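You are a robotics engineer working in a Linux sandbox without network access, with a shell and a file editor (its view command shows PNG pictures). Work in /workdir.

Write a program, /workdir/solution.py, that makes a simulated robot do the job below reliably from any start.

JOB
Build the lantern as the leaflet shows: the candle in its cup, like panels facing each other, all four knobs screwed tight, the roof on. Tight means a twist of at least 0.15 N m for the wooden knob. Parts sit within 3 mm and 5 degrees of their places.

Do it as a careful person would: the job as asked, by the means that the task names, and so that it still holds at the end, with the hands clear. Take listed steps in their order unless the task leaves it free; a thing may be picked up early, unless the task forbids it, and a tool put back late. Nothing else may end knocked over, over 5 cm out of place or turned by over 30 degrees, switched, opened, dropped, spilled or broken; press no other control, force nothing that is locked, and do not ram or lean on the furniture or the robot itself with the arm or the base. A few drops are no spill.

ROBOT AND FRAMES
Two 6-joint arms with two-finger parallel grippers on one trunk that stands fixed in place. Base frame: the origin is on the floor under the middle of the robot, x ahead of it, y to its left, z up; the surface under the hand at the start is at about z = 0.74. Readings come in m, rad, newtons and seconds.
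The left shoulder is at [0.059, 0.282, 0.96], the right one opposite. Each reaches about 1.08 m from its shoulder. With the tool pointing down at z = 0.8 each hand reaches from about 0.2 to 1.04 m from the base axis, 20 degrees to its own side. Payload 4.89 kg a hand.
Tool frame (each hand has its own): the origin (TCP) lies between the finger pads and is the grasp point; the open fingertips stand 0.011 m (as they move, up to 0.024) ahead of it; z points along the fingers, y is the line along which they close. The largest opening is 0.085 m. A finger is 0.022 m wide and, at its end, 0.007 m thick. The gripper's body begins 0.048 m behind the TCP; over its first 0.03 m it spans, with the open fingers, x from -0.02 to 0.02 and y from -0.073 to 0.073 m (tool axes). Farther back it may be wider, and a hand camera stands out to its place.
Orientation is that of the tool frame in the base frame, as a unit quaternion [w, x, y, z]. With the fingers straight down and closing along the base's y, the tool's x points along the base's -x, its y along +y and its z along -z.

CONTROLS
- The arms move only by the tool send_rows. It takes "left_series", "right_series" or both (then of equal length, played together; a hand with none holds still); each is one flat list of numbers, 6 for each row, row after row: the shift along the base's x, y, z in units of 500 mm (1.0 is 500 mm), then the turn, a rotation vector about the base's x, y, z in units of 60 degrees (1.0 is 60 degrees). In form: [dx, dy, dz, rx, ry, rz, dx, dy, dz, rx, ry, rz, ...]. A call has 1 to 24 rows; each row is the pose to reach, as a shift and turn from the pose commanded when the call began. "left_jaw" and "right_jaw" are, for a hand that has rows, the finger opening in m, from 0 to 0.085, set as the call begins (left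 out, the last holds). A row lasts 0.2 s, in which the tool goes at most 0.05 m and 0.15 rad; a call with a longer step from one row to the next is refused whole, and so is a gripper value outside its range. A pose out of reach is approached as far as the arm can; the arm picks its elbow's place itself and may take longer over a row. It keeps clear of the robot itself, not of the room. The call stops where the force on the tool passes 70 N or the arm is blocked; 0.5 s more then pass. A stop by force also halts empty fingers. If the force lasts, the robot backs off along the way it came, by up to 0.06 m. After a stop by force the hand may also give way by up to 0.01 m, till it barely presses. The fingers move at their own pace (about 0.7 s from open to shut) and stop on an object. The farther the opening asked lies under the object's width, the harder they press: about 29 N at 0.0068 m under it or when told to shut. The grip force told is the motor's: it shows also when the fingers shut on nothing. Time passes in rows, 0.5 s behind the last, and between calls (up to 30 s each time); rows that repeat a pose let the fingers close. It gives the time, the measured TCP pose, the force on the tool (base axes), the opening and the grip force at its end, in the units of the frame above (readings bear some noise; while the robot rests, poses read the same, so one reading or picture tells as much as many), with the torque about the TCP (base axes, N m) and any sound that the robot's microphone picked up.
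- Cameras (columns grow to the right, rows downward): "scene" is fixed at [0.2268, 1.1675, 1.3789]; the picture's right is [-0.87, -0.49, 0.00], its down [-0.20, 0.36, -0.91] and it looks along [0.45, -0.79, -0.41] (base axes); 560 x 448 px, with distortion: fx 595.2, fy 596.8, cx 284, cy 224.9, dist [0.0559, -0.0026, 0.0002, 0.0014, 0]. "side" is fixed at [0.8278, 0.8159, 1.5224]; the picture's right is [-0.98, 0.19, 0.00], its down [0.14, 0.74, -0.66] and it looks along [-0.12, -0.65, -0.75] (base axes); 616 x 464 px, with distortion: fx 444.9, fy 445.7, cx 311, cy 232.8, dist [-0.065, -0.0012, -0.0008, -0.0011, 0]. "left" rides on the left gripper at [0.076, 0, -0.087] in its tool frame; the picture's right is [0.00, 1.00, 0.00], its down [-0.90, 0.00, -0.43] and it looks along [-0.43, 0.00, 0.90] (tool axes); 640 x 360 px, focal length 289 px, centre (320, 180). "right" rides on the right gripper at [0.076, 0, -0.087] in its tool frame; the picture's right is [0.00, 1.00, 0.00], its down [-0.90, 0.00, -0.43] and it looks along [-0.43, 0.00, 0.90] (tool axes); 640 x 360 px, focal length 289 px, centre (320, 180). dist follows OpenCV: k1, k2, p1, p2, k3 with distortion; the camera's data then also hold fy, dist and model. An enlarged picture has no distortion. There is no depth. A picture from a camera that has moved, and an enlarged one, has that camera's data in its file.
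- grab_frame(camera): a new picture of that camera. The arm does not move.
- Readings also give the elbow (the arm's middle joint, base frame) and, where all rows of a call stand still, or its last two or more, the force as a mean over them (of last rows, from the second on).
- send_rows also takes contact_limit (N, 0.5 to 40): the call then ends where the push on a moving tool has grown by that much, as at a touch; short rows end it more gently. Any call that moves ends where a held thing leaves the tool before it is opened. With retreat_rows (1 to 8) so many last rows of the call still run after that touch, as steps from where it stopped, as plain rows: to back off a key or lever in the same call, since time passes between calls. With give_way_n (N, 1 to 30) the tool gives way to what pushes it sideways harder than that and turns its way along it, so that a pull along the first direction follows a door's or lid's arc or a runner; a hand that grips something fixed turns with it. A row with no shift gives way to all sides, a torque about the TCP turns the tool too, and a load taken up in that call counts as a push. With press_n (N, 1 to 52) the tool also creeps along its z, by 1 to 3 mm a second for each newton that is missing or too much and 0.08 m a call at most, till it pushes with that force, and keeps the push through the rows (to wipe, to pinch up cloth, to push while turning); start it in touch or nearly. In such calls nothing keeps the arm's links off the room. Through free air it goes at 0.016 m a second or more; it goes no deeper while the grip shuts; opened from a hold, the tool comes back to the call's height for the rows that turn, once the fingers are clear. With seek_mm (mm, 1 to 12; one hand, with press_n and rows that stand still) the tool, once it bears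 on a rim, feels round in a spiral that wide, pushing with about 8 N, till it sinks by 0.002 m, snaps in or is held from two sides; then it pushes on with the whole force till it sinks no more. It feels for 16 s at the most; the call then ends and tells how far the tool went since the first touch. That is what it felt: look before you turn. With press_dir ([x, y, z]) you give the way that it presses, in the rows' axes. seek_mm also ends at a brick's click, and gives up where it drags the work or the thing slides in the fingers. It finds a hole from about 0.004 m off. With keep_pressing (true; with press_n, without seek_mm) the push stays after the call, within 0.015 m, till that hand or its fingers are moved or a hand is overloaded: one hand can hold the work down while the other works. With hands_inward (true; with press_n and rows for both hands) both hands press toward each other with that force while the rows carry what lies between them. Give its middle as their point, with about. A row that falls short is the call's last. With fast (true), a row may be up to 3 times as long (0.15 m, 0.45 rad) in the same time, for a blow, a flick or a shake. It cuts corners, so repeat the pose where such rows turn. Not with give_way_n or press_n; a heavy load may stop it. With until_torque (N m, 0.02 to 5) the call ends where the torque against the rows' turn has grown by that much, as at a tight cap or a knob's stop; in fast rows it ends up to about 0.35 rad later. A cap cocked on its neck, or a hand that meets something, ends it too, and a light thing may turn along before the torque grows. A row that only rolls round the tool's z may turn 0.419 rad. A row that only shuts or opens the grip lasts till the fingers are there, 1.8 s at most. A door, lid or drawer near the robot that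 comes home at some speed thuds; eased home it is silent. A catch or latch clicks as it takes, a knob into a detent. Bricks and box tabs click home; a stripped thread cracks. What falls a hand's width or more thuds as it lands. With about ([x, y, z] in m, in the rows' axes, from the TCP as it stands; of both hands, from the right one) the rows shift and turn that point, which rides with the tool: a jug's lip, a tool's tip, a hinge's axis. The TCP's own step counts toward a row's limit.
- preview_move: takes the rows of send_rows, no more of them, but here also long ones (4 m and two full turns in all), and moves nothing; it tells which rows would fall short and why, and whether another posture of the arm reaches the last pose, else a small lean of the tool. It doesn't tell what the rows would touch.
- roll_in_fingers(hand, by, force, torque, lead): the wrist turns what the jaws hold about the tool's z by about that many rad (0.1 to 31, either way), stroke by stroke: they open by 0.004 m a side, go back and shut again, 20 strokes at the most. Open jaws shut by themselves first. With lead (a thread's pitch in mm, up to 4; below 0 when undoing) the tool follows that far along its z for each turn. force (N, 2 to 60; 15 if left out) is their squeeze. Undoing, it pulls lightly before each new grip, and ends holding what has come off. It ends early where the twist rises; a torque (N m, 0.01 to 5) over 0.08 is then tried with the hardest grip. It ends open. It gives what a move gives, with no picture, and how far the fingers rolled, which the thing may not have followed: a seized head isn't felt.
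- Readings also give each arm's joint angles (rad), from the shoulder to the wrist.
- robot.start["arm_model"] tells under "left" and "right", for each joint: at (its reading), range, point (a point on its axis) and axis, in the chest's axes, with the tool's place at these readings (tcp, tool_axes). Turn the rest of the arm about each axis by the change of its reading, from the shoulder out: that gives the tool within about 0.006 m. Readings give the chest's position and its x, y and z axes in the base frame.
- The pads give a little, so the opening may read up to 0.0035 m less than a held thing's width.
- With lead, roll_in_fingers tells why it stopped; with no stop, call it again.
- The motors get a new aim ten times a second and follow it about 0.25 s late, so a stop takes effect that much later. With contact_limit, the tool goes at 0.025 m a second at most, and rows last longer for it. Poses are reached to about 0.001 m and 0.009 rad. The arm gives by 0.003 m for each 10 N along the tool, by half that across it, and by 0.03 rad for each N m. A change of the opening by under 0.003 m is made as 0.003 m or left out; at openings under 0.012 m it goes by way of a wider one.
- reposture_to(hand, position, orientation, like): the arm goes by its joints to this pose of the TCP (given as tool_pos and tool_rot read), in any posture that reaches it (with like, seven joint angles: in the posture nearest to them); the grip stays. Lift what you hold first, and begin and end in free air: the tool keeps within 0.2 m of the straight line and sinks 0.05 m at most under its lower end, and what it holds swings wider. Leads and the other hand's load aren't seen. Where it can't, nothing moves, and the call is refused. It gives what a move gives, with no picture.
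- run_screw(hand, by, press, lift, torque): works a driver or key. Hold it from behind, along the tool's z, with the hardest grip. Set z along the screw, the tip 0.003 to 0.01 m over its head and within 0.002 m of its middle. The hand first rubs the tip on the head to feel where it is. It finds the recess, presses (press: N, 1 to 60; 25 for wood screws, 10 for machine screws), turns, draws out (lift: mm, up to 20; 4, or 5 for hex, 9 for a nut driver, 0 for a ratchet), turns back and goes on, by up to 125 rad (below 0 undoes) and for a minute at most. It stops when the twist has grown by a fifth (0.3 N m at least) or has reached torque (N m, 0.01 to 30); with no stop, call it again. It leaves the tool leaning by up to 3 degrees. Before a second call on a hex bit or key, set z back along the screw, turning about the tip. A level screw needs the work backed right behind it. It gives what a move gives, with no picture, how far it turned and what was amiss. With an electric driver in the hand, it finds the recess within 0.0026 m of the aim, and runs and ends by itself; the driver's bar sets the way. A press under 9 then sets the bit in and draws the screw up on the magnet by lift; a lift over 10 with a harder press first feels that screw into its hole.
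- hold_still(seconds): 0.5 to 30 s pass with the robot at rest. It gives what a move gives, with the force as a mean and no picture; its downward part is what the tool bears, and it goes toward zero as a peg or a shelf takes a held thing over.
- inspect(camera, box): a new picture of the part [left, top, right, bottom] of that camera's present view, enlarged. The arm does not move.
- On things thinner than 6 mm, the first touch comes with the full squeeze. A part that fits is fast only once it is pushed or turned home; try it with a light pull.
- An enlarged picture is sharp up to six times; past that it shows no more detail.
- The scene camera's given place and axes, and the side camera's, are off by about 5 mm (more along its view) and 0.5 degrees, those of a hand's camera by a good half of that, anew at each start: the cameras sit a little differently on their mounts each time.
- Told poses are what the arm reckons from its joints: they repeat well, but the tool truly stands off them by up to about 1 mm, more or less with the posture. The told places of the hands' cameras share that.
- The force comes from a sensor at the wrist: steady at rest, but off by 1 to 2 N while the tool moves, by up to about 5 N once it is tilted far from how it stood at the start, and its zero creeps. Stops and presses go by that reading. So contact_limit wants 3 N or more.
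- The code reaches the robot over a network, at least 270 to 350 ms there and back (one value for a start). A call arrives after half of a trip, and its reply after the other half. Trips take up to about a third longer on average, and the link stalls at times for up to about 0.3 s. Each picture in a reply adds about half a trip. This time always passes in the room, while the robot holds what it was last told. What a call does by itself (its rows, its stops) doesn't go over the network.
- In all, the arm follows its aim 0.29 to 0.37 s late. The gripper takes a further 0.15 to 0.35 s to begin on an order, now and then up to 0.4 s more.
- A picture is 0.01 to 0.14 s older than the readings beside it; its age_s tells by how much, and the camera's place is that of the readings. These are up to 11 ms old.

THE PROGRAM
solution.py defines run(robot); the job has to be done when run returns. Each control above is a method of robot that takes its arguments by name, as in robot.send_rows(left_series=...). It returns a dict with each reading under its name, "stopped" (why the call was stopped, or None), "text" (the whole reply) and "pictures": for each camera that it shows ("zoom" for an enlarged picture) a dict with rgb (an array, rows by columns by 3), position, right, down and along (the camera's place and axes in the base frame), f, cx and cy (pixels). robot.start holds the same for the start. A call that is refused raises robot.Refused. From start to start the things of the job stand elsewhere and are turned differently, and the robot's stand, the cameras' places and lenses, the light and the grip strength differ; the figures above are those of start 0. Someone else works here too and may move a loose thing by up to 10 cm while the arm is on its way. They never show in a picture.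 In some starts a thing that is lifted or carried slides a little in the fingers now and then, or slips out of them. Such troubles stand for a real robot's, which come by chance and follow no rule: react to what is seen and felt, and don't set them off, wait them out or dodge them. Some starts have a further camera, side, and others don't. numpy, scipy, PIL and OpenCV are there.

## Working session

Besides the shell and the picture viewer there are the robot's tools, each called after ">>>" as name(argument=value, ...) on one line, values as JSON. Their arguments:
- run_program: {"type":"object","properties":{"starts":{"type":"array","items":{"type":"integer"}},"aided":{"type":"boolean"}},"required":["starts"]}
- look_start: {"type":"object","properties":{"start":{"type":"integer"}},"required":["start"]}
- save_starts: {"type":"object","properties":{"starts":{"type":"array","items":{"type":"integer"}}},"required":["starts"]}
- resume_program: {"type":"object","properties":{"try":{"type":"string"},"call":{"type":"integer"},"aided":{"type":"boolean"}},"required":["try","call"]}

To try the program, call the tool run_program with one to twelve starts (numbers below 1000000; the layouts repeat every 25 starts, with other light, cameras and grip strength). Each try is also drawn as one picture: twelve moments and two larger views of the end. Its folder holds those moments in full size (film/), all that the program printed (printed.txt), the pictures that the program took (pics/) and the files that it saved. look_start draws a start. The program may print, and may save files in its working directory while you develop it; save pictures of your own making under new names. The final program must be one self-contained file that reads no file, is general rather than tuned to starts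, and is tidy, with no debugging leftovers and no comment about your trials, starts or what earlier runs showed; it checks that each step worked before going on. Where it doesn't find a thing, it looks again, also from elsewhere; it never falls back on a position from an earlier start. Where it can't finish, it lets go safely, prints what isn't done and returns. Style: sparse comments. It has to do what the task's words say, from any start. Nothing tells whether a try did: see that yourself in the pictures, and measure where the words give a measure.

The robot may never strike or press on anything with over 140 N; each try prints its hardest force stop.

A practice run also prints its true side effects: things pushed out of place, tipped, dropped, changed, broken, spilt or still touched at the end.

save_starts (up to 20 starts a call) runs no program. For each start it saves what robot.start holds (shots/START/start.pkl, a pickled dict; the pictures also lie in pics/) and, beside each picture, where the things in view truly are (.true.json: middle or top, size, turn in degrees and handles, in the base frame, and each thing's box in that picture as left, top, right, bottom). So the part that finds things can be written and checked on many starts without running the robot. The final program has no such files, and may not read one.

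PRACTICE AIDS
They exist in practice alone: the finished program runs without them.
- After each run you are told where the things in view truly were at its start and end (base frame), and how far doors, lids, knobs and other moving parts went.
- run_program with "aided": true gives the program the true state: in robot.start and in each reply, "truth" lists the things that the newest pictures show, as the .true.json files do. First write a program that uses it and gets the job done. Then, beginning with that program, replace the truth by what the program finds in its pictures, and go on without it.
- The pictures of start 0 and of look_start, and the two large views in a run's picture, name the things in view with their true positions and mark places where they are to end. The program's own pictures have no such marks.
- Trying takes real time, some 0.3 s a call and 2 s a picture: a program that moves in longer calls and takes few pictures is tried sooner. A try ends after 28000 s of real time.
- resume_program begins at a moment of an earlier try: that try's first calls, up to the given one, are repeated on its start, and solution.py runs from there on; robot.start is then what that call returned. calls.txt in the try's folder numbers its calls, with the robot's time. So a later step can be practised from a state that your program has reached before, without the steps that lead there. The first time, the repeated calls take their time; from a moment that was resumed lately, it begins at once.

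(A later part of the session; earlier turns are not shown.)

```bash
cd /workdir && cat src/e_arm.py src/f_plan.py
```

```text
# ---------------------------------------------------------------- the arms

SHOULDER = np.array([0.06, 0.42, 0.96])
UPPER_ARM, FOREARM, SIDESTEP, WRIST, TOOL = 0.425, 0.392, 0.134, 0.1, 0.2418
DOWN = rot_y(np.pi)
ROW_UNITS = np.array([0.5] * 3 + [60 * DEG] * 3)
WIDE_OPEN = 0.085
TURN_STEP = 0.5 * DEG


class Trouble(Exception):
    """Things are not as they were thought to be."""


class Arm:
    """The geometry of one arm, with the elbow up."""

    def __init__(self, name):
        self.name = name
        self.side = 1 if name == "left" else -1
        self.mirror = np.array([1, self.side, 1])
        self.shoulder = SHOULDER * self.mirror

    def joints(self, T):
        x, z, position = (T[..., :3, k] * self.mirror for k in (0, 2, 3))
        wrist = position - TOOL * z - SHOULDER
        swing = np.arctan2(wrist[..., 1], wrist[..., 0]) + np.arcsin(SIDESTEP / norm(wrist[..., :2]).clip(SIDESTEP))
        ahead = np.stack([np.cos(swing), np.sin(swing), 0 * swing], -1)
        across = np.cross(UP, ahead)
        link = np.cross(z, across)
        link /= norm(link).clip(1e-9)[..., None]
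        out, up = dot(wrist - WRIST * link, ahead), (wrist - WRIST * link)[..., 2]
        elbow = np.arccos(((out ** 2 + up ** 2 - UPPER_ARM ** 2 - FOREARM ** 2) / (2 * UPPER_ARM * FOREARM)).clip(-1, 1))
        lift = np.arctan2(out, up) - np.arctan2(FOREARM * np.sin(elbow), UPPER_ARM + FOREARM * np.cos(elbow))
        return np.stack([swing, lift, elbow, np.arctan2(-link[..., 2], dot(link, ahead)),
                         np.arccos(-dot(z, across).clip(-1, 1)),
                         np.arctan2(-dot(x, np.cross(link, z)), -dot(x, link))], -1)

    def forward(self, joints):
        """The tool's pose, and points along the forearm and wrist."""
        swing, lift, elbow, pitch, bend, roll = joints
        ahead = np.array([np.cos(swing), np.sin(swing), 0])
        across = np.cross(UP, ahead)
        link = np.cos(pitch) * ahead - np.sin(pitch) * UP
        z = np.sin(bend) * np.cross(across, link) - np.cos(bend) * across
        x = -np.cos(roll) * link - np.sin(roll) * np.cross(link, z)
        steps = [SHOULDER + UPPER_ARM * (np.sin(lift) * ahead + np.cos(lift) * UP)]
        steps += [FOREARM / 8 * (np.sin(lift + elbow) * ahead + np.cos(lift + elbow) * UP)] * 8
        steps += [-SIDESTEP / 3 * across] * 3 + [WRIST / 2 * link] * 2
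        points = np.cumsum(steps, axis=0) * self.mirror
        x, z = x * self.mirror, z * self.mirror
        T = np.eye(4)
        T[:3] = np.c_[x, np.cross(z, x), z, points[-1] + TOOL * z]
        return T, points

    def strain(self, T):
        """0 where a pose is easy, about 1 at the end of a joint's range, infinite beyond."""
        _, _, elbow, _, bend, roll = np.moveaxis(self.joints(T), -1, 0)
        strain = ((35 - elbow / DEG).clip(0) / 24) ** 2 + ((np.abs(roll) - 2.0).clip(0) / 1.2) ** 2
        return np.where((elbow > 10 * DEG) & (np.abs(roll) < 2.97) & (np.sin(bend) > 0.35), strain, np.inf)

    def pulled_in(self, T):
        """The pose, drawn toward the shoulder as far as it takes to reach it."""
        inward = (self.shoulder - T[:3, 3]) * [1, 1, 0]
        options = np.array([shift(*(k * 4 * MM * inward / norm(inward))) @ T for k in range(60)])
        return options[np.argmax(self.joints(options)[:, 2] > 14 * DEG)]

    def sweep(self, A, B):
        """Poses on the way from A (left out) to B, with the joints turning evenly."""
        a, b = self.joints(A), self.joints(B)
        count = int(max(norm(B[:3, 3] - A[:3, 3]) / 0.04, np.abs(b - a).max() / 0.12)) + 1
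        while True:
            poses = [self.forward(a + (b - a) * k / count)[0] for k in range(count + 1)]
            if max(norm(offset(P, Q).reshape(2, 3) / [[0.042], [0.125]]).max() for P, Q in zip(poses, poses[1:])) <= 1:
                return poses[1:]
            count += 1 + count // 8


class Hand(Arm):
    """An arm with its gripper and camera; grip is the held thing's pose in the tool frame."""

    def __init__(self, robot, name):
        super().__init__(name)
        self.robot = robot
        self.mount = MOUNT.copy()
        self.held = self.grip = None
        self.note(robot.start)

    def note(self, reply):
        w, x, y, z = reply[f"{self.name}_tool_rot"]
        self.pose = pose(reply[f"{self.name}_tool_pos"], Rotation.from_quat([x, y, z, w]).as_rotvec())
        self.opening = reply[f"{self.name}_grip_width"]
        self.force = np.array(reply[f"{self.name}_force"])
        self.torque = np.array(reply[f"{self.name}_ft_torque"])
        self.stopped = reply["stopped"]
        if self.held and self.opening < self.held.form.width - min(5 * MM, 0.7 * self.held.form.width):
            lost, self.held = self.held, None
            lost.pose = self.pose @ self.grip
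            raise Trouble(f"the {lost.kind.name} slipped out of the fingers")
        return reply

    def follow(self, poses, jaw=None, **options):
        """Moves through the poses; tells whether it got to the end without a stop."""
        if jaw is not None:
            options[f"{self.name}_jaw"] = float(np.clip(jaw, 0, WIDE_OPEN))
        for k in range(0, len(poses), 22):
            rows = np.ravel([offset(self.pose, T) / ROW_UNITS for T in poses[k:k + 22]])
            self.note(self.robot.send_rows(**{f"{self.name}_series": rows.tolist()}, **options))
            dbg(self, 'rows', len(poses[k:k + 22]), options, poses[k:k + 22][-1])  # dbg
            if self.stopped:
                return False
        return True

    def move(self, poses, **options):
        if not self.follow(poses, **options):
            raise Trouble(f"the {self.name} hand was stopped ({self.stopped})")

    def snapped(self, T):
        """The arm only takes whole millimetre steps along the tool's axes: the nearest such place to T's."""
        return self.pose @ shift(*np.round(apply(inv(self.pose), T[:3, 3]) / MM) * MM)

    def creep(self, position, step=MM, limit=6):
        """Shifts the tool straight to a position in whole steps; tells whether it got there untouched."""
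        poses = [self.snapped(T) for T in line(shift(*self.pose[:3, 3]), shift(*position), 1.01 * step)]
        return self.follow(poses, contact_limit=limit)

    def square_up(self, goal):
        """Turns the tool as in goal, in the whole steps that the arm takes."""
        for _ in range(2):
            turn = np.round(offset(np.eye(4), inv(self.pose) @ goal)[3:] / TURN_STEP * 0.9) * TURN_STEP
            if turn.any():
                level = self.pose @ pose(turn=turn)
                self.move(line(self.pose, level, turn=0.04) + [level])

    def set_jaw(self, opening):
        self.follow([self.pose], jaw=opening)

    def view(self, picture):
        return View(picture, self.mount, self.opening)

    def look(self):
        view = self.view(self.robot.grab_frame(camera=self.name)["pictures"][self.name])
        self.pose = view.tool
        return view

    def enlarge(self, box):
        return self.view(self.robot.inspect(camera=self.name, box=[int(v) for v in box])["pictures"]["zoom"])

    def close_up(self, wide, points):
        """An enlarged picture of these points, from where the wide view was just taken."""
        pixels = wide.project(points).clip(0, wide.size)
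        middle, half = (pixels.max(0) + pixels.min(0)) / 2, np.ptp(pixels, axis=0) / 2 + 8
        half = wide.size * np.clip((half / wide.size).max(), 1 / 10, 1 / 2)
        middle = middle.clip(half, wide.size - half)
        return self.enlarge([*(middle - half), *(middle + half)])

    def calibrate(self):
        """Finds the camera's true place from its view of the open fingers; tells whether that worked."""
        group = fit_pads([self.enlarge(box) for box in ((50, 205, 290, 340), (350, 205, 590, 340))])
        dbg('calibrate', self.name, group[0][0].quality)  # dbg
        if group[0][0].quality > 0.65:
            calibrate(self.mount, [group])
        return group[0][0].quality > 0.65


# ---------------------------------------------------------------- the table and the ways across it

CRUISE = TABLE + 0.17
ARM_RADIUS = 0.062
LIFT = 0.025
ROD_CIRCLE = norm(RODS[0]) * MM
TRAILER = ROD_CIRCLE + 0.08 * np.sqrt(2)


class Thing:
    """Something on the table, in the form that it is seen and held by. Once built in, seat is its pose on the base."""

    def __init__(self, form, T, spread=RESTING):
        self.kind, self.form, self.pose, self.spread = form.role, form, T, spread
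        self.seat, self.tight, self.moves = None, False, 0

    @property
    def shape(self):
        return self.form.shape


Transfer = collections.namedtuple("Transfer", "hand thing grasp opening target hover cost")


def tilt_cost(T):
    """Nothing for a tool that points down; infinite where it leans too far or its jaws don't close level."""
    tilt = np.arccos((-T[..., 2, 2]).clip(-1, 1))
    return np.where((tilt < 70 * DEG) & (np.abs(T[..., 2, 1]) < 0.2), 1.5 * tilt ** 2 + 0.3 * tilt, np.inf)


def rim_points(vertices):
    """Points round the shadow of a convex body on the table."""
    corners = vertices[ConvexHull(vertices[:, :2]).vertices, :2]
    corners = corners[::1 + len(corners) // 13]
    return np.vstack([np.linspace(a, b, 1 + int(norm(b - a) / 0.01), endpoint=False) for a, b in loop(corners)])


def heading_vector(angle):
    return np.stack([np.cos(angle), np.sin(angle)], -1)


def drawn(states, rod, bearing, distance):
    """Where the base (x, y, heading) gets when one rod is raised and led off at a bearing: the far corner trails."""
    facing = states[..., 2] + (rod + 0.5) * np.pi / 2
    swing = bearing - 2 * np.arctan(np.tan(bearing / 2) * np.exp(-distance / TRAILER))
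    middle = (states[..., :2] + ROD_CIRCLE * (heading_vector(facing) - heading_vector(facing + swing))
              + distance[..., None] * heading_vector(facing + bearing))
    return np.concatenate([middle, (states[..., 2] + swing)[..., None]], -1)


class Scene:
    def __init__(self):
        self.things = []
        self.corners = None

    def all(self, *kinds):
        return [thing for thing in self.things if thing.kind in kinds]

    def loose(self, *kinds):
        return [thing for thing in self.all(*kinds) if thing.seat is None]

    def built(self, *kinds):
        return [thing for thing in self.all(*kinds) if thing.seat is not None]

    def lacks(self, kind):
        return kind.count - len(self.all(kind))

    def has_room_for(self, thing):
        """Whether a thing can be there beside the others; parts may sit in the rack and in the lantern."""
        hosts = self.all(LEAFLET) + self.all(RACK) * (thing.kind in PANELS)
        if thing.spread is PERCHED:
            hosts += [part for part in self.all(BASE) + self.built(CUP, POST, FRAME) if part.kind is not thing.kind]
        return all(gap(thing.shape, thing.pose, *body) > -4 * MM for body in self.bodies(*hosts))

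    @property
    def base(self):
        return self.all(BASE)[0]

    def put(self, thing, T):
        thing.pose = T
        for part in self.things:
            if thing.kind is BASE and part.seat is not None:
                part.pose = T @ part.seat

    def seat(self, thing, seat, seen):
        """Counts a part as built in; a knob keeps the turn that it was seen with."""
        thing.seat = seat @ rot_z(heading(inv(self.base.pose @ seat) @ seen) * (thing.kind is KNOB))
        thing.pose = self.base.pose @ thing.seat

    def bodies(self, *without):
        return [(thing.shape, thing.pose) for thing in self.things if thing not in without]

    def clearance(self, hand, T, opening, bodies, load=None):
        """The room round the arm at tool pose T, and round its load (a shape and its grip)."""
        shape = gripper(round(max(opening, 0) / MM))
        if lowest(shape, T) < TABLE + 1.2 * MM:
            return -1.0
        points = hand.forward(hand.joints(T))[1]
        points = points[points[:, 2] < TABLE + 0.22 + ARM_RADIUS]
        least = min([lowest(load[0], T @ load[1]) - TABLE if load else 1, 0.03, *(points[:, 2] - TABLE - ARM_RADIUS)])
        for body in bodies:
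            least = min(least, gap(shape, T, *body))
            if load:
                least = min(least, gap(load[0], T @ load[1], *body))
            if len(points):
                least = min(least, body[0].distance(apply(inv(body[1]), points)).min() - ARM_RADIUS)
        return least

    def room_along(self, hand, poses, opening, bodies, load=None, needed=0.0):
        if not np.isfinite(hand.strain(np.array(poses))).all():
            return -1.0
        least = 1.0
        for T in poses:
            least = min(least, self.clearance(hand, T, opening, bodies, load))
            if least < needed:
                break
        return least

    def room_at(self, spots, bodies, berth=0.0):
        """How far these places on the table are from its edge and from the bodies, tall ones given a berth."""
        room = np.minimum(spots[..., :2] - self.corners[0], self.corners[1] - spots[..., :2]).min(-1)
        for shape, T in bodies:
            room = np.minimum(room, outside(footprint(shape, T), spots) - berth * (highest(shape, T) - TABLE))
        return room

    def detour(self, hand, sweep, bodies, load):
        """The sweep, bent so that its load passes over bare table rather than over other things."""
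        middles = np.array([apply(T @ load[1], load[0].middle) for T in sweep])
        a, b, t = middles[0], middles[-1], np.linspace(0, 1, len(sweep))[:, None]
        bows = grid(0.32, 0.08)[:, None]
        ways = (a + (b - a) * t * t * (3 - 2 * t) + 3 * t * (1 - t) * ((1 - t) * bows[:, None] + t * bows)).reshape(-1, len(t), 3)
        size = norm(load[0].vertices[:, :2]).max() + 0.04
        reach = norm(CELLS[..., :2] - hand.shoulder[:2]) - max(0.85, *norm(middles[:, :2] - hand.shoulder[:2]))
        toll = 1 + 10 * (1 - self.room_at(CELLS, bodies) / size).clip(0, 1.5) + 500 * reach.clip(0)
        tolls = ndimage.map_coordinates(toll, np.moveaxis(ways[..., :2] - CELLS[0, 0, :2], -1, 0) / CELL, order=0, cval=50)
        way = ways[(norm(np.diff(ways, axis=1)) * (tolls[:, 1:] + tolls[:, :-1])).sum(1).argmin()]
        return [shift(*(place - middle)[:2]) @ T for place, middle, T in zip(way, middles, sweep)]

    def route(self, hand, start, goal, opening, bodies, load=None, tries=40, careful=False):
        """Poses that lead up, over everything and down to the goal, or None; a careful route is slow and may detour."""
        ends = min(self.clearance(hand, T, opening, bodies, load) for T in (start, goal))
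        needed = min(0.012, 0.6 * ends) if ends > 0 else ends - MM
        shapes = [(gripper(round(max(opening, 0) / MM)), np.eye(4))] + [load] * bool(load)
        rises = [max(0, CRUISE - min(lowest(shape, T @ grip) for shape, grip in shapes)) for T in (start, goal)]
        direct = norm(goal[:3, 3] - start[:3, 3]) < 0.05
        dice = np.random.default_rng(0)
        for attempt in range(tries):
            noise = dice.normal(size=(2, 6)) * [0.025, 0.025, 0.01, 0.2, 0.2, 0.2] * (attempt > 3)
            first, last = (hand.pulled_in(moved(raised(T, rise + 0.025 * (attempt % 4)), twist))
                           for T, rise, twist in zip((start, goal), (0, 0) if direct and not attempt else rises, noise))
            if not np.isfinite(hand.strain(np.array([first, last]))).all():
                continue
            sweeps = [hand.sweep(first, last)]
            if careful and len(sweeps[0]) > 2 and attempt < 4:
                sweeps.insert(0, self.detour(hand, subdivided([first] + sweeps[0], 0.013, 0.05), bodies, load))
            for sweep in sweeps:
                poses = line(start, first) + sweep + line(last, goal)
                fine = subdivided([start] + poses, 0.015, 0.06)
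                if self.room_along(hand, fine, opening, bodies, load, needed) >= needed:
                    return fine if careful else poses
        return None

    def standoff(self, hand, thing, grasp):
        """Where the hand waits over a thing, with the fingers clear of it."""
        T = thing.pose @ grasp
        return hand.pulled_in(raised(T, min(0.075, highest(thing.shape, thing.pose) - T[2, 3] + 0.05)))

    def room_to_take(self, hand, thing, grasp):
        """The least room on the way down to a thing and up with it, and the opening to come with."""
        T, others = thing.pose @ grasp, self.bodies(thing)
        room = self.room_along(hand, [T, raised(T, LIFT)], thing.form.width, others, needed=MM)
        if room < MM:
            return room, 0.0
        way = line(self.standoff(hand, thing, grasp), T, 0.012)[::-1]
        options = []
        for spare in (0.016, 0.009):
            opening = thing.form.width + spare
            own = min(gap(gripper(round(opening / MM)), P, thing.shape, thing.pose) for P in way)
            options.append((min(room, self.room_along(hand, way, opening, others, needed=MM), 3 * own - 4 * MM,
                                0.6 * spare), opening))
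        return max(options)

    def room_to_leave(self, hand, thing, grasp, target, hover):
        T = target @ grasp
        way = [T] + line(T, raised(T, hover), 0.015)
        return self.room_along(hand, way, thing.form.width + 0.008, self.bodies(thing), needed=0.7 * MM)

    def plan(self, hands, thing, targets, hover, upright=False, surcharge=None, patience=400):
        """The best way for one hand to take a thing straight to one of the target poses, or None."""
        kind, options = thing.form, []
        for hand in hands:
            picks = thing.pose @ kind.grasps
            costs = kind.costs + tilt_cost(picks) + np.maximum(hand.strain(picks), hand.strain(raised(picks, LIFT)))
            costs += 0.03 * np.abs(hand.joints(picks)[:, 5] - hand.joints(hand.pose)[5])
            costs[(picks[:, 2, :3] @ gripper(round(kind.width / MM)).vertices.T).min(1) + picks[:, 2, 3]
                  < TABLE + 1.2 * MM] = np.inf
            usable = np.flatnonzero(np.isfinite(costs))
            places = np.array(targets)[:, None] @ kind.grasps[usable]
            total = (costs[usable] + tilt_cost(places) + 0.03 * np.abs(hand.joints(places)[..., 5])
                     + np.maximum(hand.strain(places), hand.strain(raised(places, hover))))
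            total[upright & (places[..., 2, 2] > -0.999)] = np.inf
            options += [(total[t, g], hand, usable[g], t) for t, g in zip(*np.nonzero(np.isfinite(total)))]
        best = None
        taking = functools.cache(lambda hand, g: self.room_to_take(hand, thing, kind.grasps[g]))
        for cost, hand, g, t in sorted(options, key=lambda option: option[0]):
            if patience < 0 or (best and cost > best.cost - 0.1):
                break
            room, opening = taking(hand, g)
            if room < MM:
                continue
            patience -= 1 + 5 * bool(best)
            grasp, target = kind.grasps[g], targets[t]
            cost += 0.6 * max(0, 1 - room / 0.009)
            if (best and cost > best.cost) or self.room_to_leave(hand, thing, grasp, target, hover) < 0.7 * MM:
                continue
            patience -= 10
            if self.route(hand, raised(thing.pose @ grasp, LIFT), raised(target @ grasp, hover), kind.width,
                          self.bodies(thing), (thing.shape, inv(grasp)), tries=10):
                best = Transfer(hand, thing, grasp, opening, target, hover, cost)
        return best

    def free_spots(self, thing, rest, hands, keep_out=()):
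        """Roomy places on the table within easy reach of one of the hands, the handiest first."""
        size = norm(apply(rest, thing.shape.vertices)[:, :2]).max()
        spots = CELLS[::5, ::5].reshape(-1, 3)
        room = self.room_at(spots, self.bodies(thing) + list(keep_out), 0.2)
        reach = np.min([norm(spots[:, :2] - hand.shoulder[:2]) for hand in hands], axis=0)
        costs = norm(spots - thing.pose[:3, 3]) + 3 * (reach - 0.8).clip(0) + 6 * (size + 0.04 - room).clip(0)
        chosen = []
        for spot in spots[[k for k in np.argsort(costs) if room[k] > size + 0.005 and reach[k] < 0.89]]:
            if all(norm(spot - other) > 0.05 for other in chosen):
                chosen.append(spot)
        return chosen[:14]

    def stretch(self, hands, states):
        """How hard it is to build on a base at these states (x, y, heading)."""
        rods = states[..., None, :2] + ROD_CIRCLE * heading_vector(states[..., 2:] + np.arange(0.5, 4) * np.pi / 2)
        rack = self.all(RACK)[0].pose[:3, 3]
        near, far = (norm(rods - hand.shoulder[:2]).max(-1) for hand in sorted(hands, key=lambda h: norm(h.shoulder - rack)))
        overhang = self.corners[0][0] + 0.02 - rods[..., 0].min(-1)
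        return sum((excess.clip(0) / 0.015) ** 2 for excess in (near - 0.86, far - 0.875, overhang))

    def base_ways(self, hands):
        """Ways for the base to where both hands can work on it, the best first, by a beam search over straight pulls.

        Each is a list of pulls (a rod and the base's states) and the things that are in its way."""
        here = np.r_[self.base.pose[:2, 3], heading(self.base.pose)]
        things = [t for t in self.things if t.seat is None and t.kind not in (BASE, *PANELS)]
        rims = [np.vstack([rim_points(apply(t.pose, solid)) for solid in t.shape.solids]) for t in things]
        points, firsts = np.vstack(rims).astype(np.float32), np.cumsum([0] + [len(rim) for rim in rims[:-1]])
        fixed = np.array([t.kind in (RACK, LEAFLET) for t in things])

        def rooms(states):
            states = states.astype(np.float32)
            x, y = np.moveaxis(points - states[..., None, :2], -1, 0)
            c, s = np.cos(states[..., 2:]), np.sin(states[..., 2:])
            return np.minimum.reduceat(np.maximum(np.abs(c * x + s * y), np.abs(c * y - s * x)), firsts, -1) - 0.08

        def crowding(room):
            return 0.5 * (1 - room / 0.035).clip(0, 1).sum(-1)

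        needed = np.minimum(np.where(fixed, 0.009, 0.014), rooms(here) - 1.5 * MM)
        rod, bearing, distance = np.meshgrid(range(4), np.arange(-90, 91, 15) * DEG, np.arange(1, 7) * 0.015, indexing="ij")
        beam = [(0.0, here, [], np.zeros(len(things), bool))]
        ways = [(self.stretch(hands, here) + crowding(rooms(here)), [], beam[0][3])]
        for _ in range(6):
            options = []
            for spent, state, pulls, moved_aside in beam:
                states = drawn(state, rod, bearing, distance)
                room = rooms(states)
                hit = np.logical_or.accumulate(room < needed, axis=2) | moved_aside
                held_at = state[:2] + ROD_CIRCLE * heading_vector(state[2] + (rod + 0.5) * np.pi / 2)
                reach = np.min([norm(held_at - hand.shoulder[:2]) for hand in hands], axis=0)
                costs = (spent + 0.3 + distance * (2 + np.abs(bearing)) + 12 * (reach - 0.88).clip(0)
                         + 99 * (states[..., 0] < self.corners[0][0] + 0.06))
                stretch, toll = self.stretch(hands, states), hit @ np.where(fixed, 99, 1)
                finals = costs + toll + stretch + crowding(np.where(hit, 1, room))
                promise = costs + toll + 0.15 * np.sqrt(stretch)
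                for k in {*np.argsort(promise, axis=None)[:40], finals.argmin()}:
                    k = np.unravel_index(k, promise.shape)
                    way = pulls + [(k[0], np.vstack([state, states[k[:2]][:k[2] + 1]]))]
                    options.append((promise[k], costs[k], states[k], way, hit[k]))
                    ways.append((finals[k], way, hit[k]))
            cells = {}
            for _, *node in sorted(options, key=lambda option: option[0]):
                cells.setdefault((*np.round(node[1] / [0.012, 0.012, 0.12]), *node[3]), node)
            beam = list(cells.values())[:90]
        return [(pulls, [t for t, in_way in zip(things, hit) if in_way])
                for cost, pulls, hit in sorted(ways, key=lambda way: way[0]) if cost < 99]

    def plan_base(self, hands):
        """The next pull on the base as hand, grasp and poses, then the whole way and what is in it; None if it stays."""
        tried = set()
        for pulls, blockers in self.base_ways(hands):
            if not pulls or len(tried) > 40:
                return None
            poses = [np.array([shift(x, y, self.base.pose[2, 3]) @ rot_z(a) for x, y, a in states]) for _, states in pulls]
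            if pulls[0][1].tobytes() not in tried:
                tried.add(pulls[0][1].tobytes())
                carrier = self.base_carrier(hands, pulls[0][0], poses[0], self.bodies(self.base, *blockers))
                if carrier:
                    return *carrier, poses[0], np.vstack(poses), blockers
        return None

    def base_carrier(self, hands, rod, poses, bodies):
        own = norm(BASE.grasps[:, :2, 3] - RODS[rod] * MM) < 0.03
        options = []
        for hand in hands:
            tools = poses[:, None] @ BASE.grasps[own]
            costs = BASE.costs[own] + (hand.strain(tools) + 2 * tilt_cost(tools)).max(0)
            costs[np.abs(np.diff(hand.joints(tools)[..., 5], axis=0)).max(0) > 1] = np.inf
            options += [(cost, hand, grasp) for cost, grasp in zip(costs, BASE.grasps[own]) if cost < 3]
        for _, hand, grasp in sorted(options, key=lambda option: option[0])[:30]:
            if (self.room_to_take(hand, self.base, grasp)[0] > 3 * MM
                    and self.room_along(hand, list(poses @ grasp), 0.016, bodies) > 8 * MM):
                return hand, grasp
        return None
```

```bash
cd /workdir && sed -n 1,300p src/g_job.py
```

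```text
# ---------------------------------------------------------------- the job

PARKING = np.array([0.45, 0.42, 1.1])
# Where the left hand looks from: x, y, its turn and its forward tilt in degrees.
LOOKOUTS = ((0.62, 0.40, 0, 0), (0.80, 0.50, -70, 0), (0.80, 0.30, -70, 0), (0.77, 0.10, -70, 0), (0.78, 0.12, 0, 35),
            (0.77, 0.05, 70, 0), (0.80, 0.25, 70, 0), (0.82, 0.45, 70, 0), (0.80, 0.42, -20, 35))
SLID = np.array([0.004, 0.002, 0.008, 0.01, 0.01, 0.02])
SWUNG = np.array([0.008, 0.002, 0.008, 0.02, 0.08, 0.02])
IN_PLACE = np.array([0.001, 0.001, 0.0006, 0.002, 0.002, 0.01])
SEATED = np.array([0.002, 0.002, 0.003, 0.01, 0.01, 0.05])
TIGHT, THREAD_PITCH, KNOB_HOLD = 0.25, 1.0, 0.031
SURE, LIKELY = 0.36, 0.26
SETBACKS = 4

POST_FOOT = BOARD - 4
FRAME_FOOT = POST_FOOT + POST_LENGTH
FRAME_TOP = FRAME_FOOT + FRAME_HEIGHT
SIDES = [rot_z(k * np.pi / 2) @ site(0, RODS[0, 1], BOARD) for k in range(4)]
# For each kind, in the leaflet's order: its seats in the base's frame, how far above a seat (mm) it meets a rim,
# and the kind that it fits into.
Step = collections.namedtuple("Step", "seats rims host")
STEPS = {CUP: Step([site(z=BOARD - 4)], [4], BASE),
         CANDLE: Step([site(z=BOARD)], [14], CUP),
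         POST: Step([site(x, y, POST_FOOT) for x, y in RODS], [ROD_TOP - POST_FOOT, 4], BASE),
         ARCHED: Step(SIDES, [FRAME_FOOT - BOARD], POST),
         CROSSED: Step(SIDES, [FRAME_FOOT - BOARD], POST),
         FRAME: Step([site(z=FRAME_FOOT)], [ROD_TOP - FRAME_FOOT], BASE),
         KNOB: Step([site(x, y, FRAME_TOP) for x, y in RODS], [ROD_TOP - FRAME_TOP], BASE),
         ROOF: Step([site(z=FRAME_TOP - 7)], [7], FRAME)}
PROBES = sorted(box(range(-2, 3), range(-2, 3), [0]) * MM, key=norm)[:13]


def leeway(rim):
    """How far a part's height may be misjudged before it is unclear on which side of a rim it is."""
    return np.clip(0.6 * rim, 2.4 * MM, 7.5 * MM)


class GivingUp(Exception):
    """The job cannot be finished."""


class Builder:
    def __init__(self, robot):
        self.robot = robot
        self.hands = [Hand(robot, name) for name in HANDS]
        self.calibrated = set()
        self.scene = Scene()
        self.rounds = -1
        self.last_seen = []

    # ------------------------------------------------ getting about

    def park(self, hand):
        goal = shift(*PARKING * hand.mirror) @ DOWN
        if norm(goal[:3, 3] - hand.pose[:3, 3]) > 0.02:
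            self.drive(hand, goal)

    def drive(self, hand, goal, jaw=None):
        load = (hand.held.shape, hand.grip) if hand.held else None
        opening = hand.opening if jaw is None else max(jaw, hand.opening)
        poses = self.scene.route(hand, hand.pose, goal, opening, self.scene.bodies(hand.held), load,
                                 careful=bool(load))
        if not poses:
            raise Trouble(f"the {hand.name} hand finds no clear way")
        hand.move(poses, jaw=jaw)

    def travel(self, hand, goal, jaw=None):
        for other in self.hands:
            if other is not hand:
                self.park(other)
        self.drive(hand, goal, jaw)

    # ------------------------------------------------ looking

    def look_round(self, sway):
        views = []
        for hand in self.hands:
            for x, y, turn, tilt in LOOKOUTS:
                self.travel(hand, shift(x - 0.02 * abs(sway), y * hand.side, 1.05)
                            @ rot_z((turn + 25 * sway) * hand.side * DEG) @ rot_y(-tilt * DEG) @ DOWN, WIDE_OPEN)
                views.append(hand.look())
                if hand not in self.calibrated and hand.calibrate():
                    self.calibrated.add(hand)
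        return views

    def survey(self):
        """Finds the base and everything that is not built in yet."""
        for _ in range(3):
            self.rounds += 1
            missing = self.take_stock(Survey(self.look_round((self.rounds + 1) % 3 - 1)))
            if not missing:
                return
            print("Not found yet:", ", ".join(missing))
        if missing != [LEAFLET.name]:
            raise GivingUp("the " + " and the ".join(missing) + " cannot be found")

    def take_stock(self, survey):
        """Rebuilds the scene from a survey; gives the names of what is missing."""
        scene = self.scene
        scene.corners = survey.corners if scene.corners is None else scene.corners
        self.last_seen += scene.loose(*STEPS)
        built = scene.built(*STEPS)
        scene.things = scene.all(LEAFLET, RACK) + (scene.all(BASE) + built if built else [])
        if built:
            views = clear_views(survey.views, scene.base.pose[:3, 3], [], 12) or survey.views
            self.measure_lantern(views[::-1][:8], 0.11, 45 * DEG, least=0.2)
        found = {kind: [] for kind in (LEAFLET, BASE, RACK, ARCHED, CROSSED, FRAME, ROOF, CUP, POST, CANDLE, KNOB)}
        for look, least in ((self.standing, SURE), (self.on_lantern, SURE), (self.toppled, SURE), (self.perched, LIKELY)):
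            for kind in found:
                if scene.lacks(kind):
                    found[kind] += look(survey, kind)
                for merit, thing in sorted(found[kind], key=lambda pair: -pair[0]):
                    if merit > least and scene.lacks(kind) and scene.has_room_for(thing):
                        scene.things.append(thing)
                    if look == self.standing and merit > 0.1 or thing in scene.things[-1:]: dbg('  found', kind.name, thing.pose, look.__name__, round(merit, 2))  # dbg
        missing = [kind for kind in found if scene.lacks(kind)]
        self.last_seen = [thing for thing in self.last_seen if thing.kind in missing]
        return [kind.name for kind in missing]

    def standing(self, survey, kind):
        """Things that may be of this kind and stand as at the start, each with its score."""
        scene = self.scene
        if kind is RACK:
            return [(np.mean([0] + [merit for merit, _ in self.panels_in(survey, fit.pose)]) + 0.1, Thing(kind, fit.pose))
                    for fit in survey.search(FULL_RACK, FULL_RACK.upright, scene.bodies(), 6)]
        if kind in PANELS:
            return [pair for rack in scene.all(RACK) for pair in self.panels_in(survey, rack.pose) if pair[1].kind is kind]
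        return [(fit.score, Thing(kind, fit.pose))
                for fit in survey.search(kind, kind.upright, scene.bodies(), 3 + 2 * scene.lacks(kind))]

    def on_lantern(self, survey, kind):
        """The same for the open seats, if it is this kind's turn."""
        scene, found = self.scene, []
        if scene.all(BASE) and kind is next((due for due in STEPS if len(scene.built(due)) < due.count), None):
            for seat in self.open_seats(kind)[::len(kind.turns)]:
                views = clear_views(survey.views, (scene.base.pose @ seat)[:3, 3] + kind.shape.height * UP, []) or survey.views
                fit, seated = self.fit_seat(views, kind, seat, scene.bodies())
                thing = Thing(kind, fit.pose, PERCHED)
                if seated or kind is KNOB:
                    scene.seat(thing, seat, fit.pose)
                found.append((score(views, kind, fit, scene.bodies()) - 0.08, thing))
        return found

    def toppled(self, survey, kind):
        """The same for things that have fallen on the table."""
        ways = [(kind, kind.upright), (FLAT[kind], FLAT[kind].tipped)] if kind in PANELS else [(kind, kind.tipped)]
        return [(fit.score, Thing(form, fit.pose))
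                for form, rests in ways for fit in survey.search(form, rests, self.scene.bodies(), 6)]

    def perched(self, survey, kind):
        """The same for things that have come to rest on others, near where they were last."""
        places = [apply(lost.pose, lost.shape.middle) for lost in self.last_seen if lost.kind is kind
                  and all(norm(lost.pose[:3, 3] - twin.pose[:3, 3]) > 0.01 for twin in self.scene.all(kind))]
        return [(fit.score, Thing(form, fit.pose, PERCHED)) for place in places[:2]
                for form in {kind, FLAT.get(kind, kind)} for fit in survey.search_near(form, place, self.scene.bodies())]

    def panels_in(self, survey, rack):
        """For each slot of a rack, the panel that suits it best and its score."""
        found = []
        for slot in SLOTS:
            others = [body for body in self.scene.bodies() if body[0] is not ARCHED.shape and body[0] is not RACK.shape]
            others += [(RACK.shape, rack)] + [(ARCHED.shape, rack @ other) for other in SLOTS if other is not slot]
            views = clear_views(survey.views, (rack @ slot @ site(z=PANEL_HEIGHT))[:3, 3], others)
            if views:
                fit = locate(views, ARCHED.shape, rack @ slot, 3 * MM, 0, others)
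                match, kind = max(((colour_match(views, kind, fit.pose, others), kind) for kind in PANELS),
                                  key=lambda pair: pair[0])
                dbg('  slot', kind.name, fit.pose, round(fit.quality, 2), round(match, 2))  # dbg
                found.append((1.25 * fit.quality * np.sqrt(match), Thing(kind, fit.pose)))
        return found

    def surroundings(self, *without):
        """All that may hide something, held things included."""
        return (self.scene.bodies(*without, *(hand.held for hand in self.hands))
                + [(hand.held.shape, hand.pose @ hand.grip) for hand in self.hands if hand.held])

    def measure(self, views, thing, reach=6 * MM, swing=4 * DEG):
        """Finds a thing anew near where it was; tells how far it was off."""
        others = self.surroundings(thing)
        swing *= bool(thing.shape.period) or lean(thing.pose) > 0.5
        fit = locate(views, thing.shape, thing.pose, reach, swing, others, thing.spread)
        change = offset(thing.pose, fit.pose)
        dbg('  measure', thing.kind.name, fit.pose, change, 'q %.2f n %d' % (fit.quality, fit.count))  # dbg
        dbg_draw('measure', views, [(thing.shape, fit.pose)], others)  # dbg
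        if fit.quality < (0.3 if norm(change[:3]) < 2.5 * MM else 0.45) or fit.count < 25:
            raise Trouble(f"the {thing.kind.name} is not where it was")
        self.scene.put(thing, fit.pose)
        return norm(change[:3]) + norm(change[3:]) * max(0.04, thing.shape.radius)

    def measure_lantern(self, views, reach=5 * MM, swing=2 * DEG, slack=0.0, least=0.28):
        """Finds the base anew, with all that is built on it; a shift under slack is put down to a poor view."""
        scene = self.scene
        parts = scene.built(FRAME, KNOB, ROOF) or scene.built(*STEPS)
        whole = joined([(BASE.shape, np.eye(4))] + [(part.shape, part.seat) for part in parts])
        others = self.surroundings(scene.base, *parts)
        upright = shift(*scene.base.pose[:2, 3], TABLE) @ rot_z(heading(scene.base.pose))
        fit = locate(views, whole, upright, reach, swing, others)
        change = norm(fit.pose[:2, 3] - upright[:2, 3])
        dbg('  lantern', fit.pose, offset(scene.base.pose, fit.pose), 'q %.2f n %d' % (fit.quality, fit.count))  # dbg
        dbg_draw('lantern', views, [(whole, fit.pose)], others)  # dbg
        if fit.quality < least + 0.1 * (change > 2.5 * MM) or fit.count < 25:
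            raise Trouble("the lantern is not where it was")
        if change > slack:
            scene.put(scene.base, fit.pose)

    def measure_grip(self, hand, views):
        """Finds how the held thing sits in the fingers."""
        thing, views = hand.held, [view.in_tool() for view in views]
        slid = [Fit(views, thing.shape, shift(x * MM, 0, z * MM) @ hand.grip, SLID, reach=1.2 * MM, prior=hand.grip)
                for x in (-2.3, 0, 2.3) for z in range(-12, 13, 2)]
        fit = max(slid, key=lambda fit: fit.quality - 0.04 * (norm(offset(hand.grip, fit.pose)[:3]) > 2.5 * MM))
        swings = [rot_y(angle * DEG) @ hand.grip for angle in range(-20, 21, 2)]
        swung = best_guess(views, thing.shape, swings, grid(14 * MM, MM, (1, 0, 0), (0, 0, 1)), MM, [])[0]
        swung = Fit(views, thing.shape, swung, SWUNG)
        if swung.quality > 1.15 * fit.quality:
            fit = swung
        dbg('  grip', thing.kind.name, offset(hand.grip, fit.pose), 'q %.2f %.2f n %d' % (fit.quality, swung.quality, fit.count))  # dbg
        dbg_draw('grip', views[::-1], [(thing.shape, fit.pose)], [])  # dbg
        if fit.quality > 0.25:
            hand.grip = fit.pose

    # ------------------------------------------------ taking and setting down

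    def close_in(self, hand, thing, grasp, opening):
        """Goes over a thing and looks at it; tells whether it lies as was thought."""
        self.travel(hand, self.scene.standoff(hand, thing, grasp), opening)
        swing = thing.shape.period / 2 if thing.kind is KNOB else 4 * DEG
        return self.measure([hand.look()], thing, swing=swing) < 4 * MM

    def take(self, hand, thing, grasp, lift=LIFT):
        goal = thing.pose @ grasp
        hand.move(line(hand.pose, goal, 0.01), contact_limit=6)
        hand.set_jaw(0)
        dbg('  width', hand.opening)  # dbg
        if abs(hand.opening - thing.form.width + MM) > 3.5 * MM:
            raise Trouble(f"the fingers did not get the {thing.kind.name}")
        hand.held, hand.grip = thing, inv(hand.pose) @ thing.pose
        centred = inv(grasp)
        hand.grip = moved(hand.grip, offset(hand.grip, centred) * [0, 1, 0, 1, 0, 1])
        hand.move(line(hand.pose, raised(hand.pose, lift), 0.008))

    def release(self, hand, rise):
        thing = hand.held
        self.scene.put(thing, hand.pose @ hand.grip)
        hand.held = None
        hand.set_jaw(thing.form.width + 0.009)
        if thing.form is not thing.kind:
            hand.move(line(hand.pose, hand.pose @ shift(z=-0.016), 0.005))
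        hand.move(line(hand.pose, hand.pulled_in(raised(hand.pose, rise)), 0.02))

    def set_down(self, hand, target):
        """Puts the held thing on the table, or a panel back into the rack."""
        thing = hand.held
        rims = [RACK_DEPTH] * (thing.kind in PANELS and lowest(thing.shape, target) > TABLE + 3 * MM)
        self.travel(hand, hand.pulled_in(raised(target @ inv(hand.grip), 0.03 + sum(rims) * MM)))
        self.measure_grip(hand, [hand.look()])
        hand.move(line(hand.pose, raised(target @ inv(hand.grip), 0.022 + sum(rims) * MM), 0.008, 0.04))
        hand.square_up(target @ inv(hand.grip))
        self.slide_in(hand, target, rims)
        self.release(hand, 0.05)
        self.scene.put(thing, target)
        if lean(target) < 0.5:
            thing.form = thing.kind

    def carry(self, thing, planner):
        """Picks a thing up by the planner's choice, planning anew if a close look shows it lying otherwise."""
        for _ in range(4):
            plan = planner()
            if not plan:
                raise Trouble(f"no way is clear to move the {thing.kind.name}")
            dbg('plan', thing.kind.name, plan.hand.name, thing.pose @ plan.grasp, '->', plan.target @ plan.grasp, round(plan.cost, 2))  # dbg
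            if self.close_in(plan.hand, thing, plan.grasp, plan.opening):
                self.take(plan.hand, thing, plan.grasp)
                return plan
        raise Trouble(f"the {thing.kind.name} is not seen clearly")

    def plan_aside(self, thing, keep_out=(), then=None, rest=np.eye(4), turns=range(0, 360, 15)):
        """A transfer to a free place on the table, from which the next transfer can be planned."""
        scene, start = self.scene, thing.pose
        for spot in scene.free_spots(thing, rest, self.hands, keep_out):
            plan = scene.plan(self.hands, thing, [shift(*spot) @ rot_z(turn * DEG) @ rest for turn in turns], 0.03, patience=100)
            if plan and then:
                thing.pose = plan.target
                plan = then() and plan
                thing.pose = start
            if plan:
                return plan
        return None

    def plan_righting(self, thing):
        """A transfer that stands a fallen thing up, or else one that lays it ready for that."""
        return self.plan_aside(thing) or self.plan_aside(thing, rest=thing.form.tipped[0][0], turns=range(-30, 31, 15))

    # ------------------------------------------------ the base

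    def position_base(self):
        """Draws the base to where both hands can work on it, clearing its way first."""
        scene = self.scene
```

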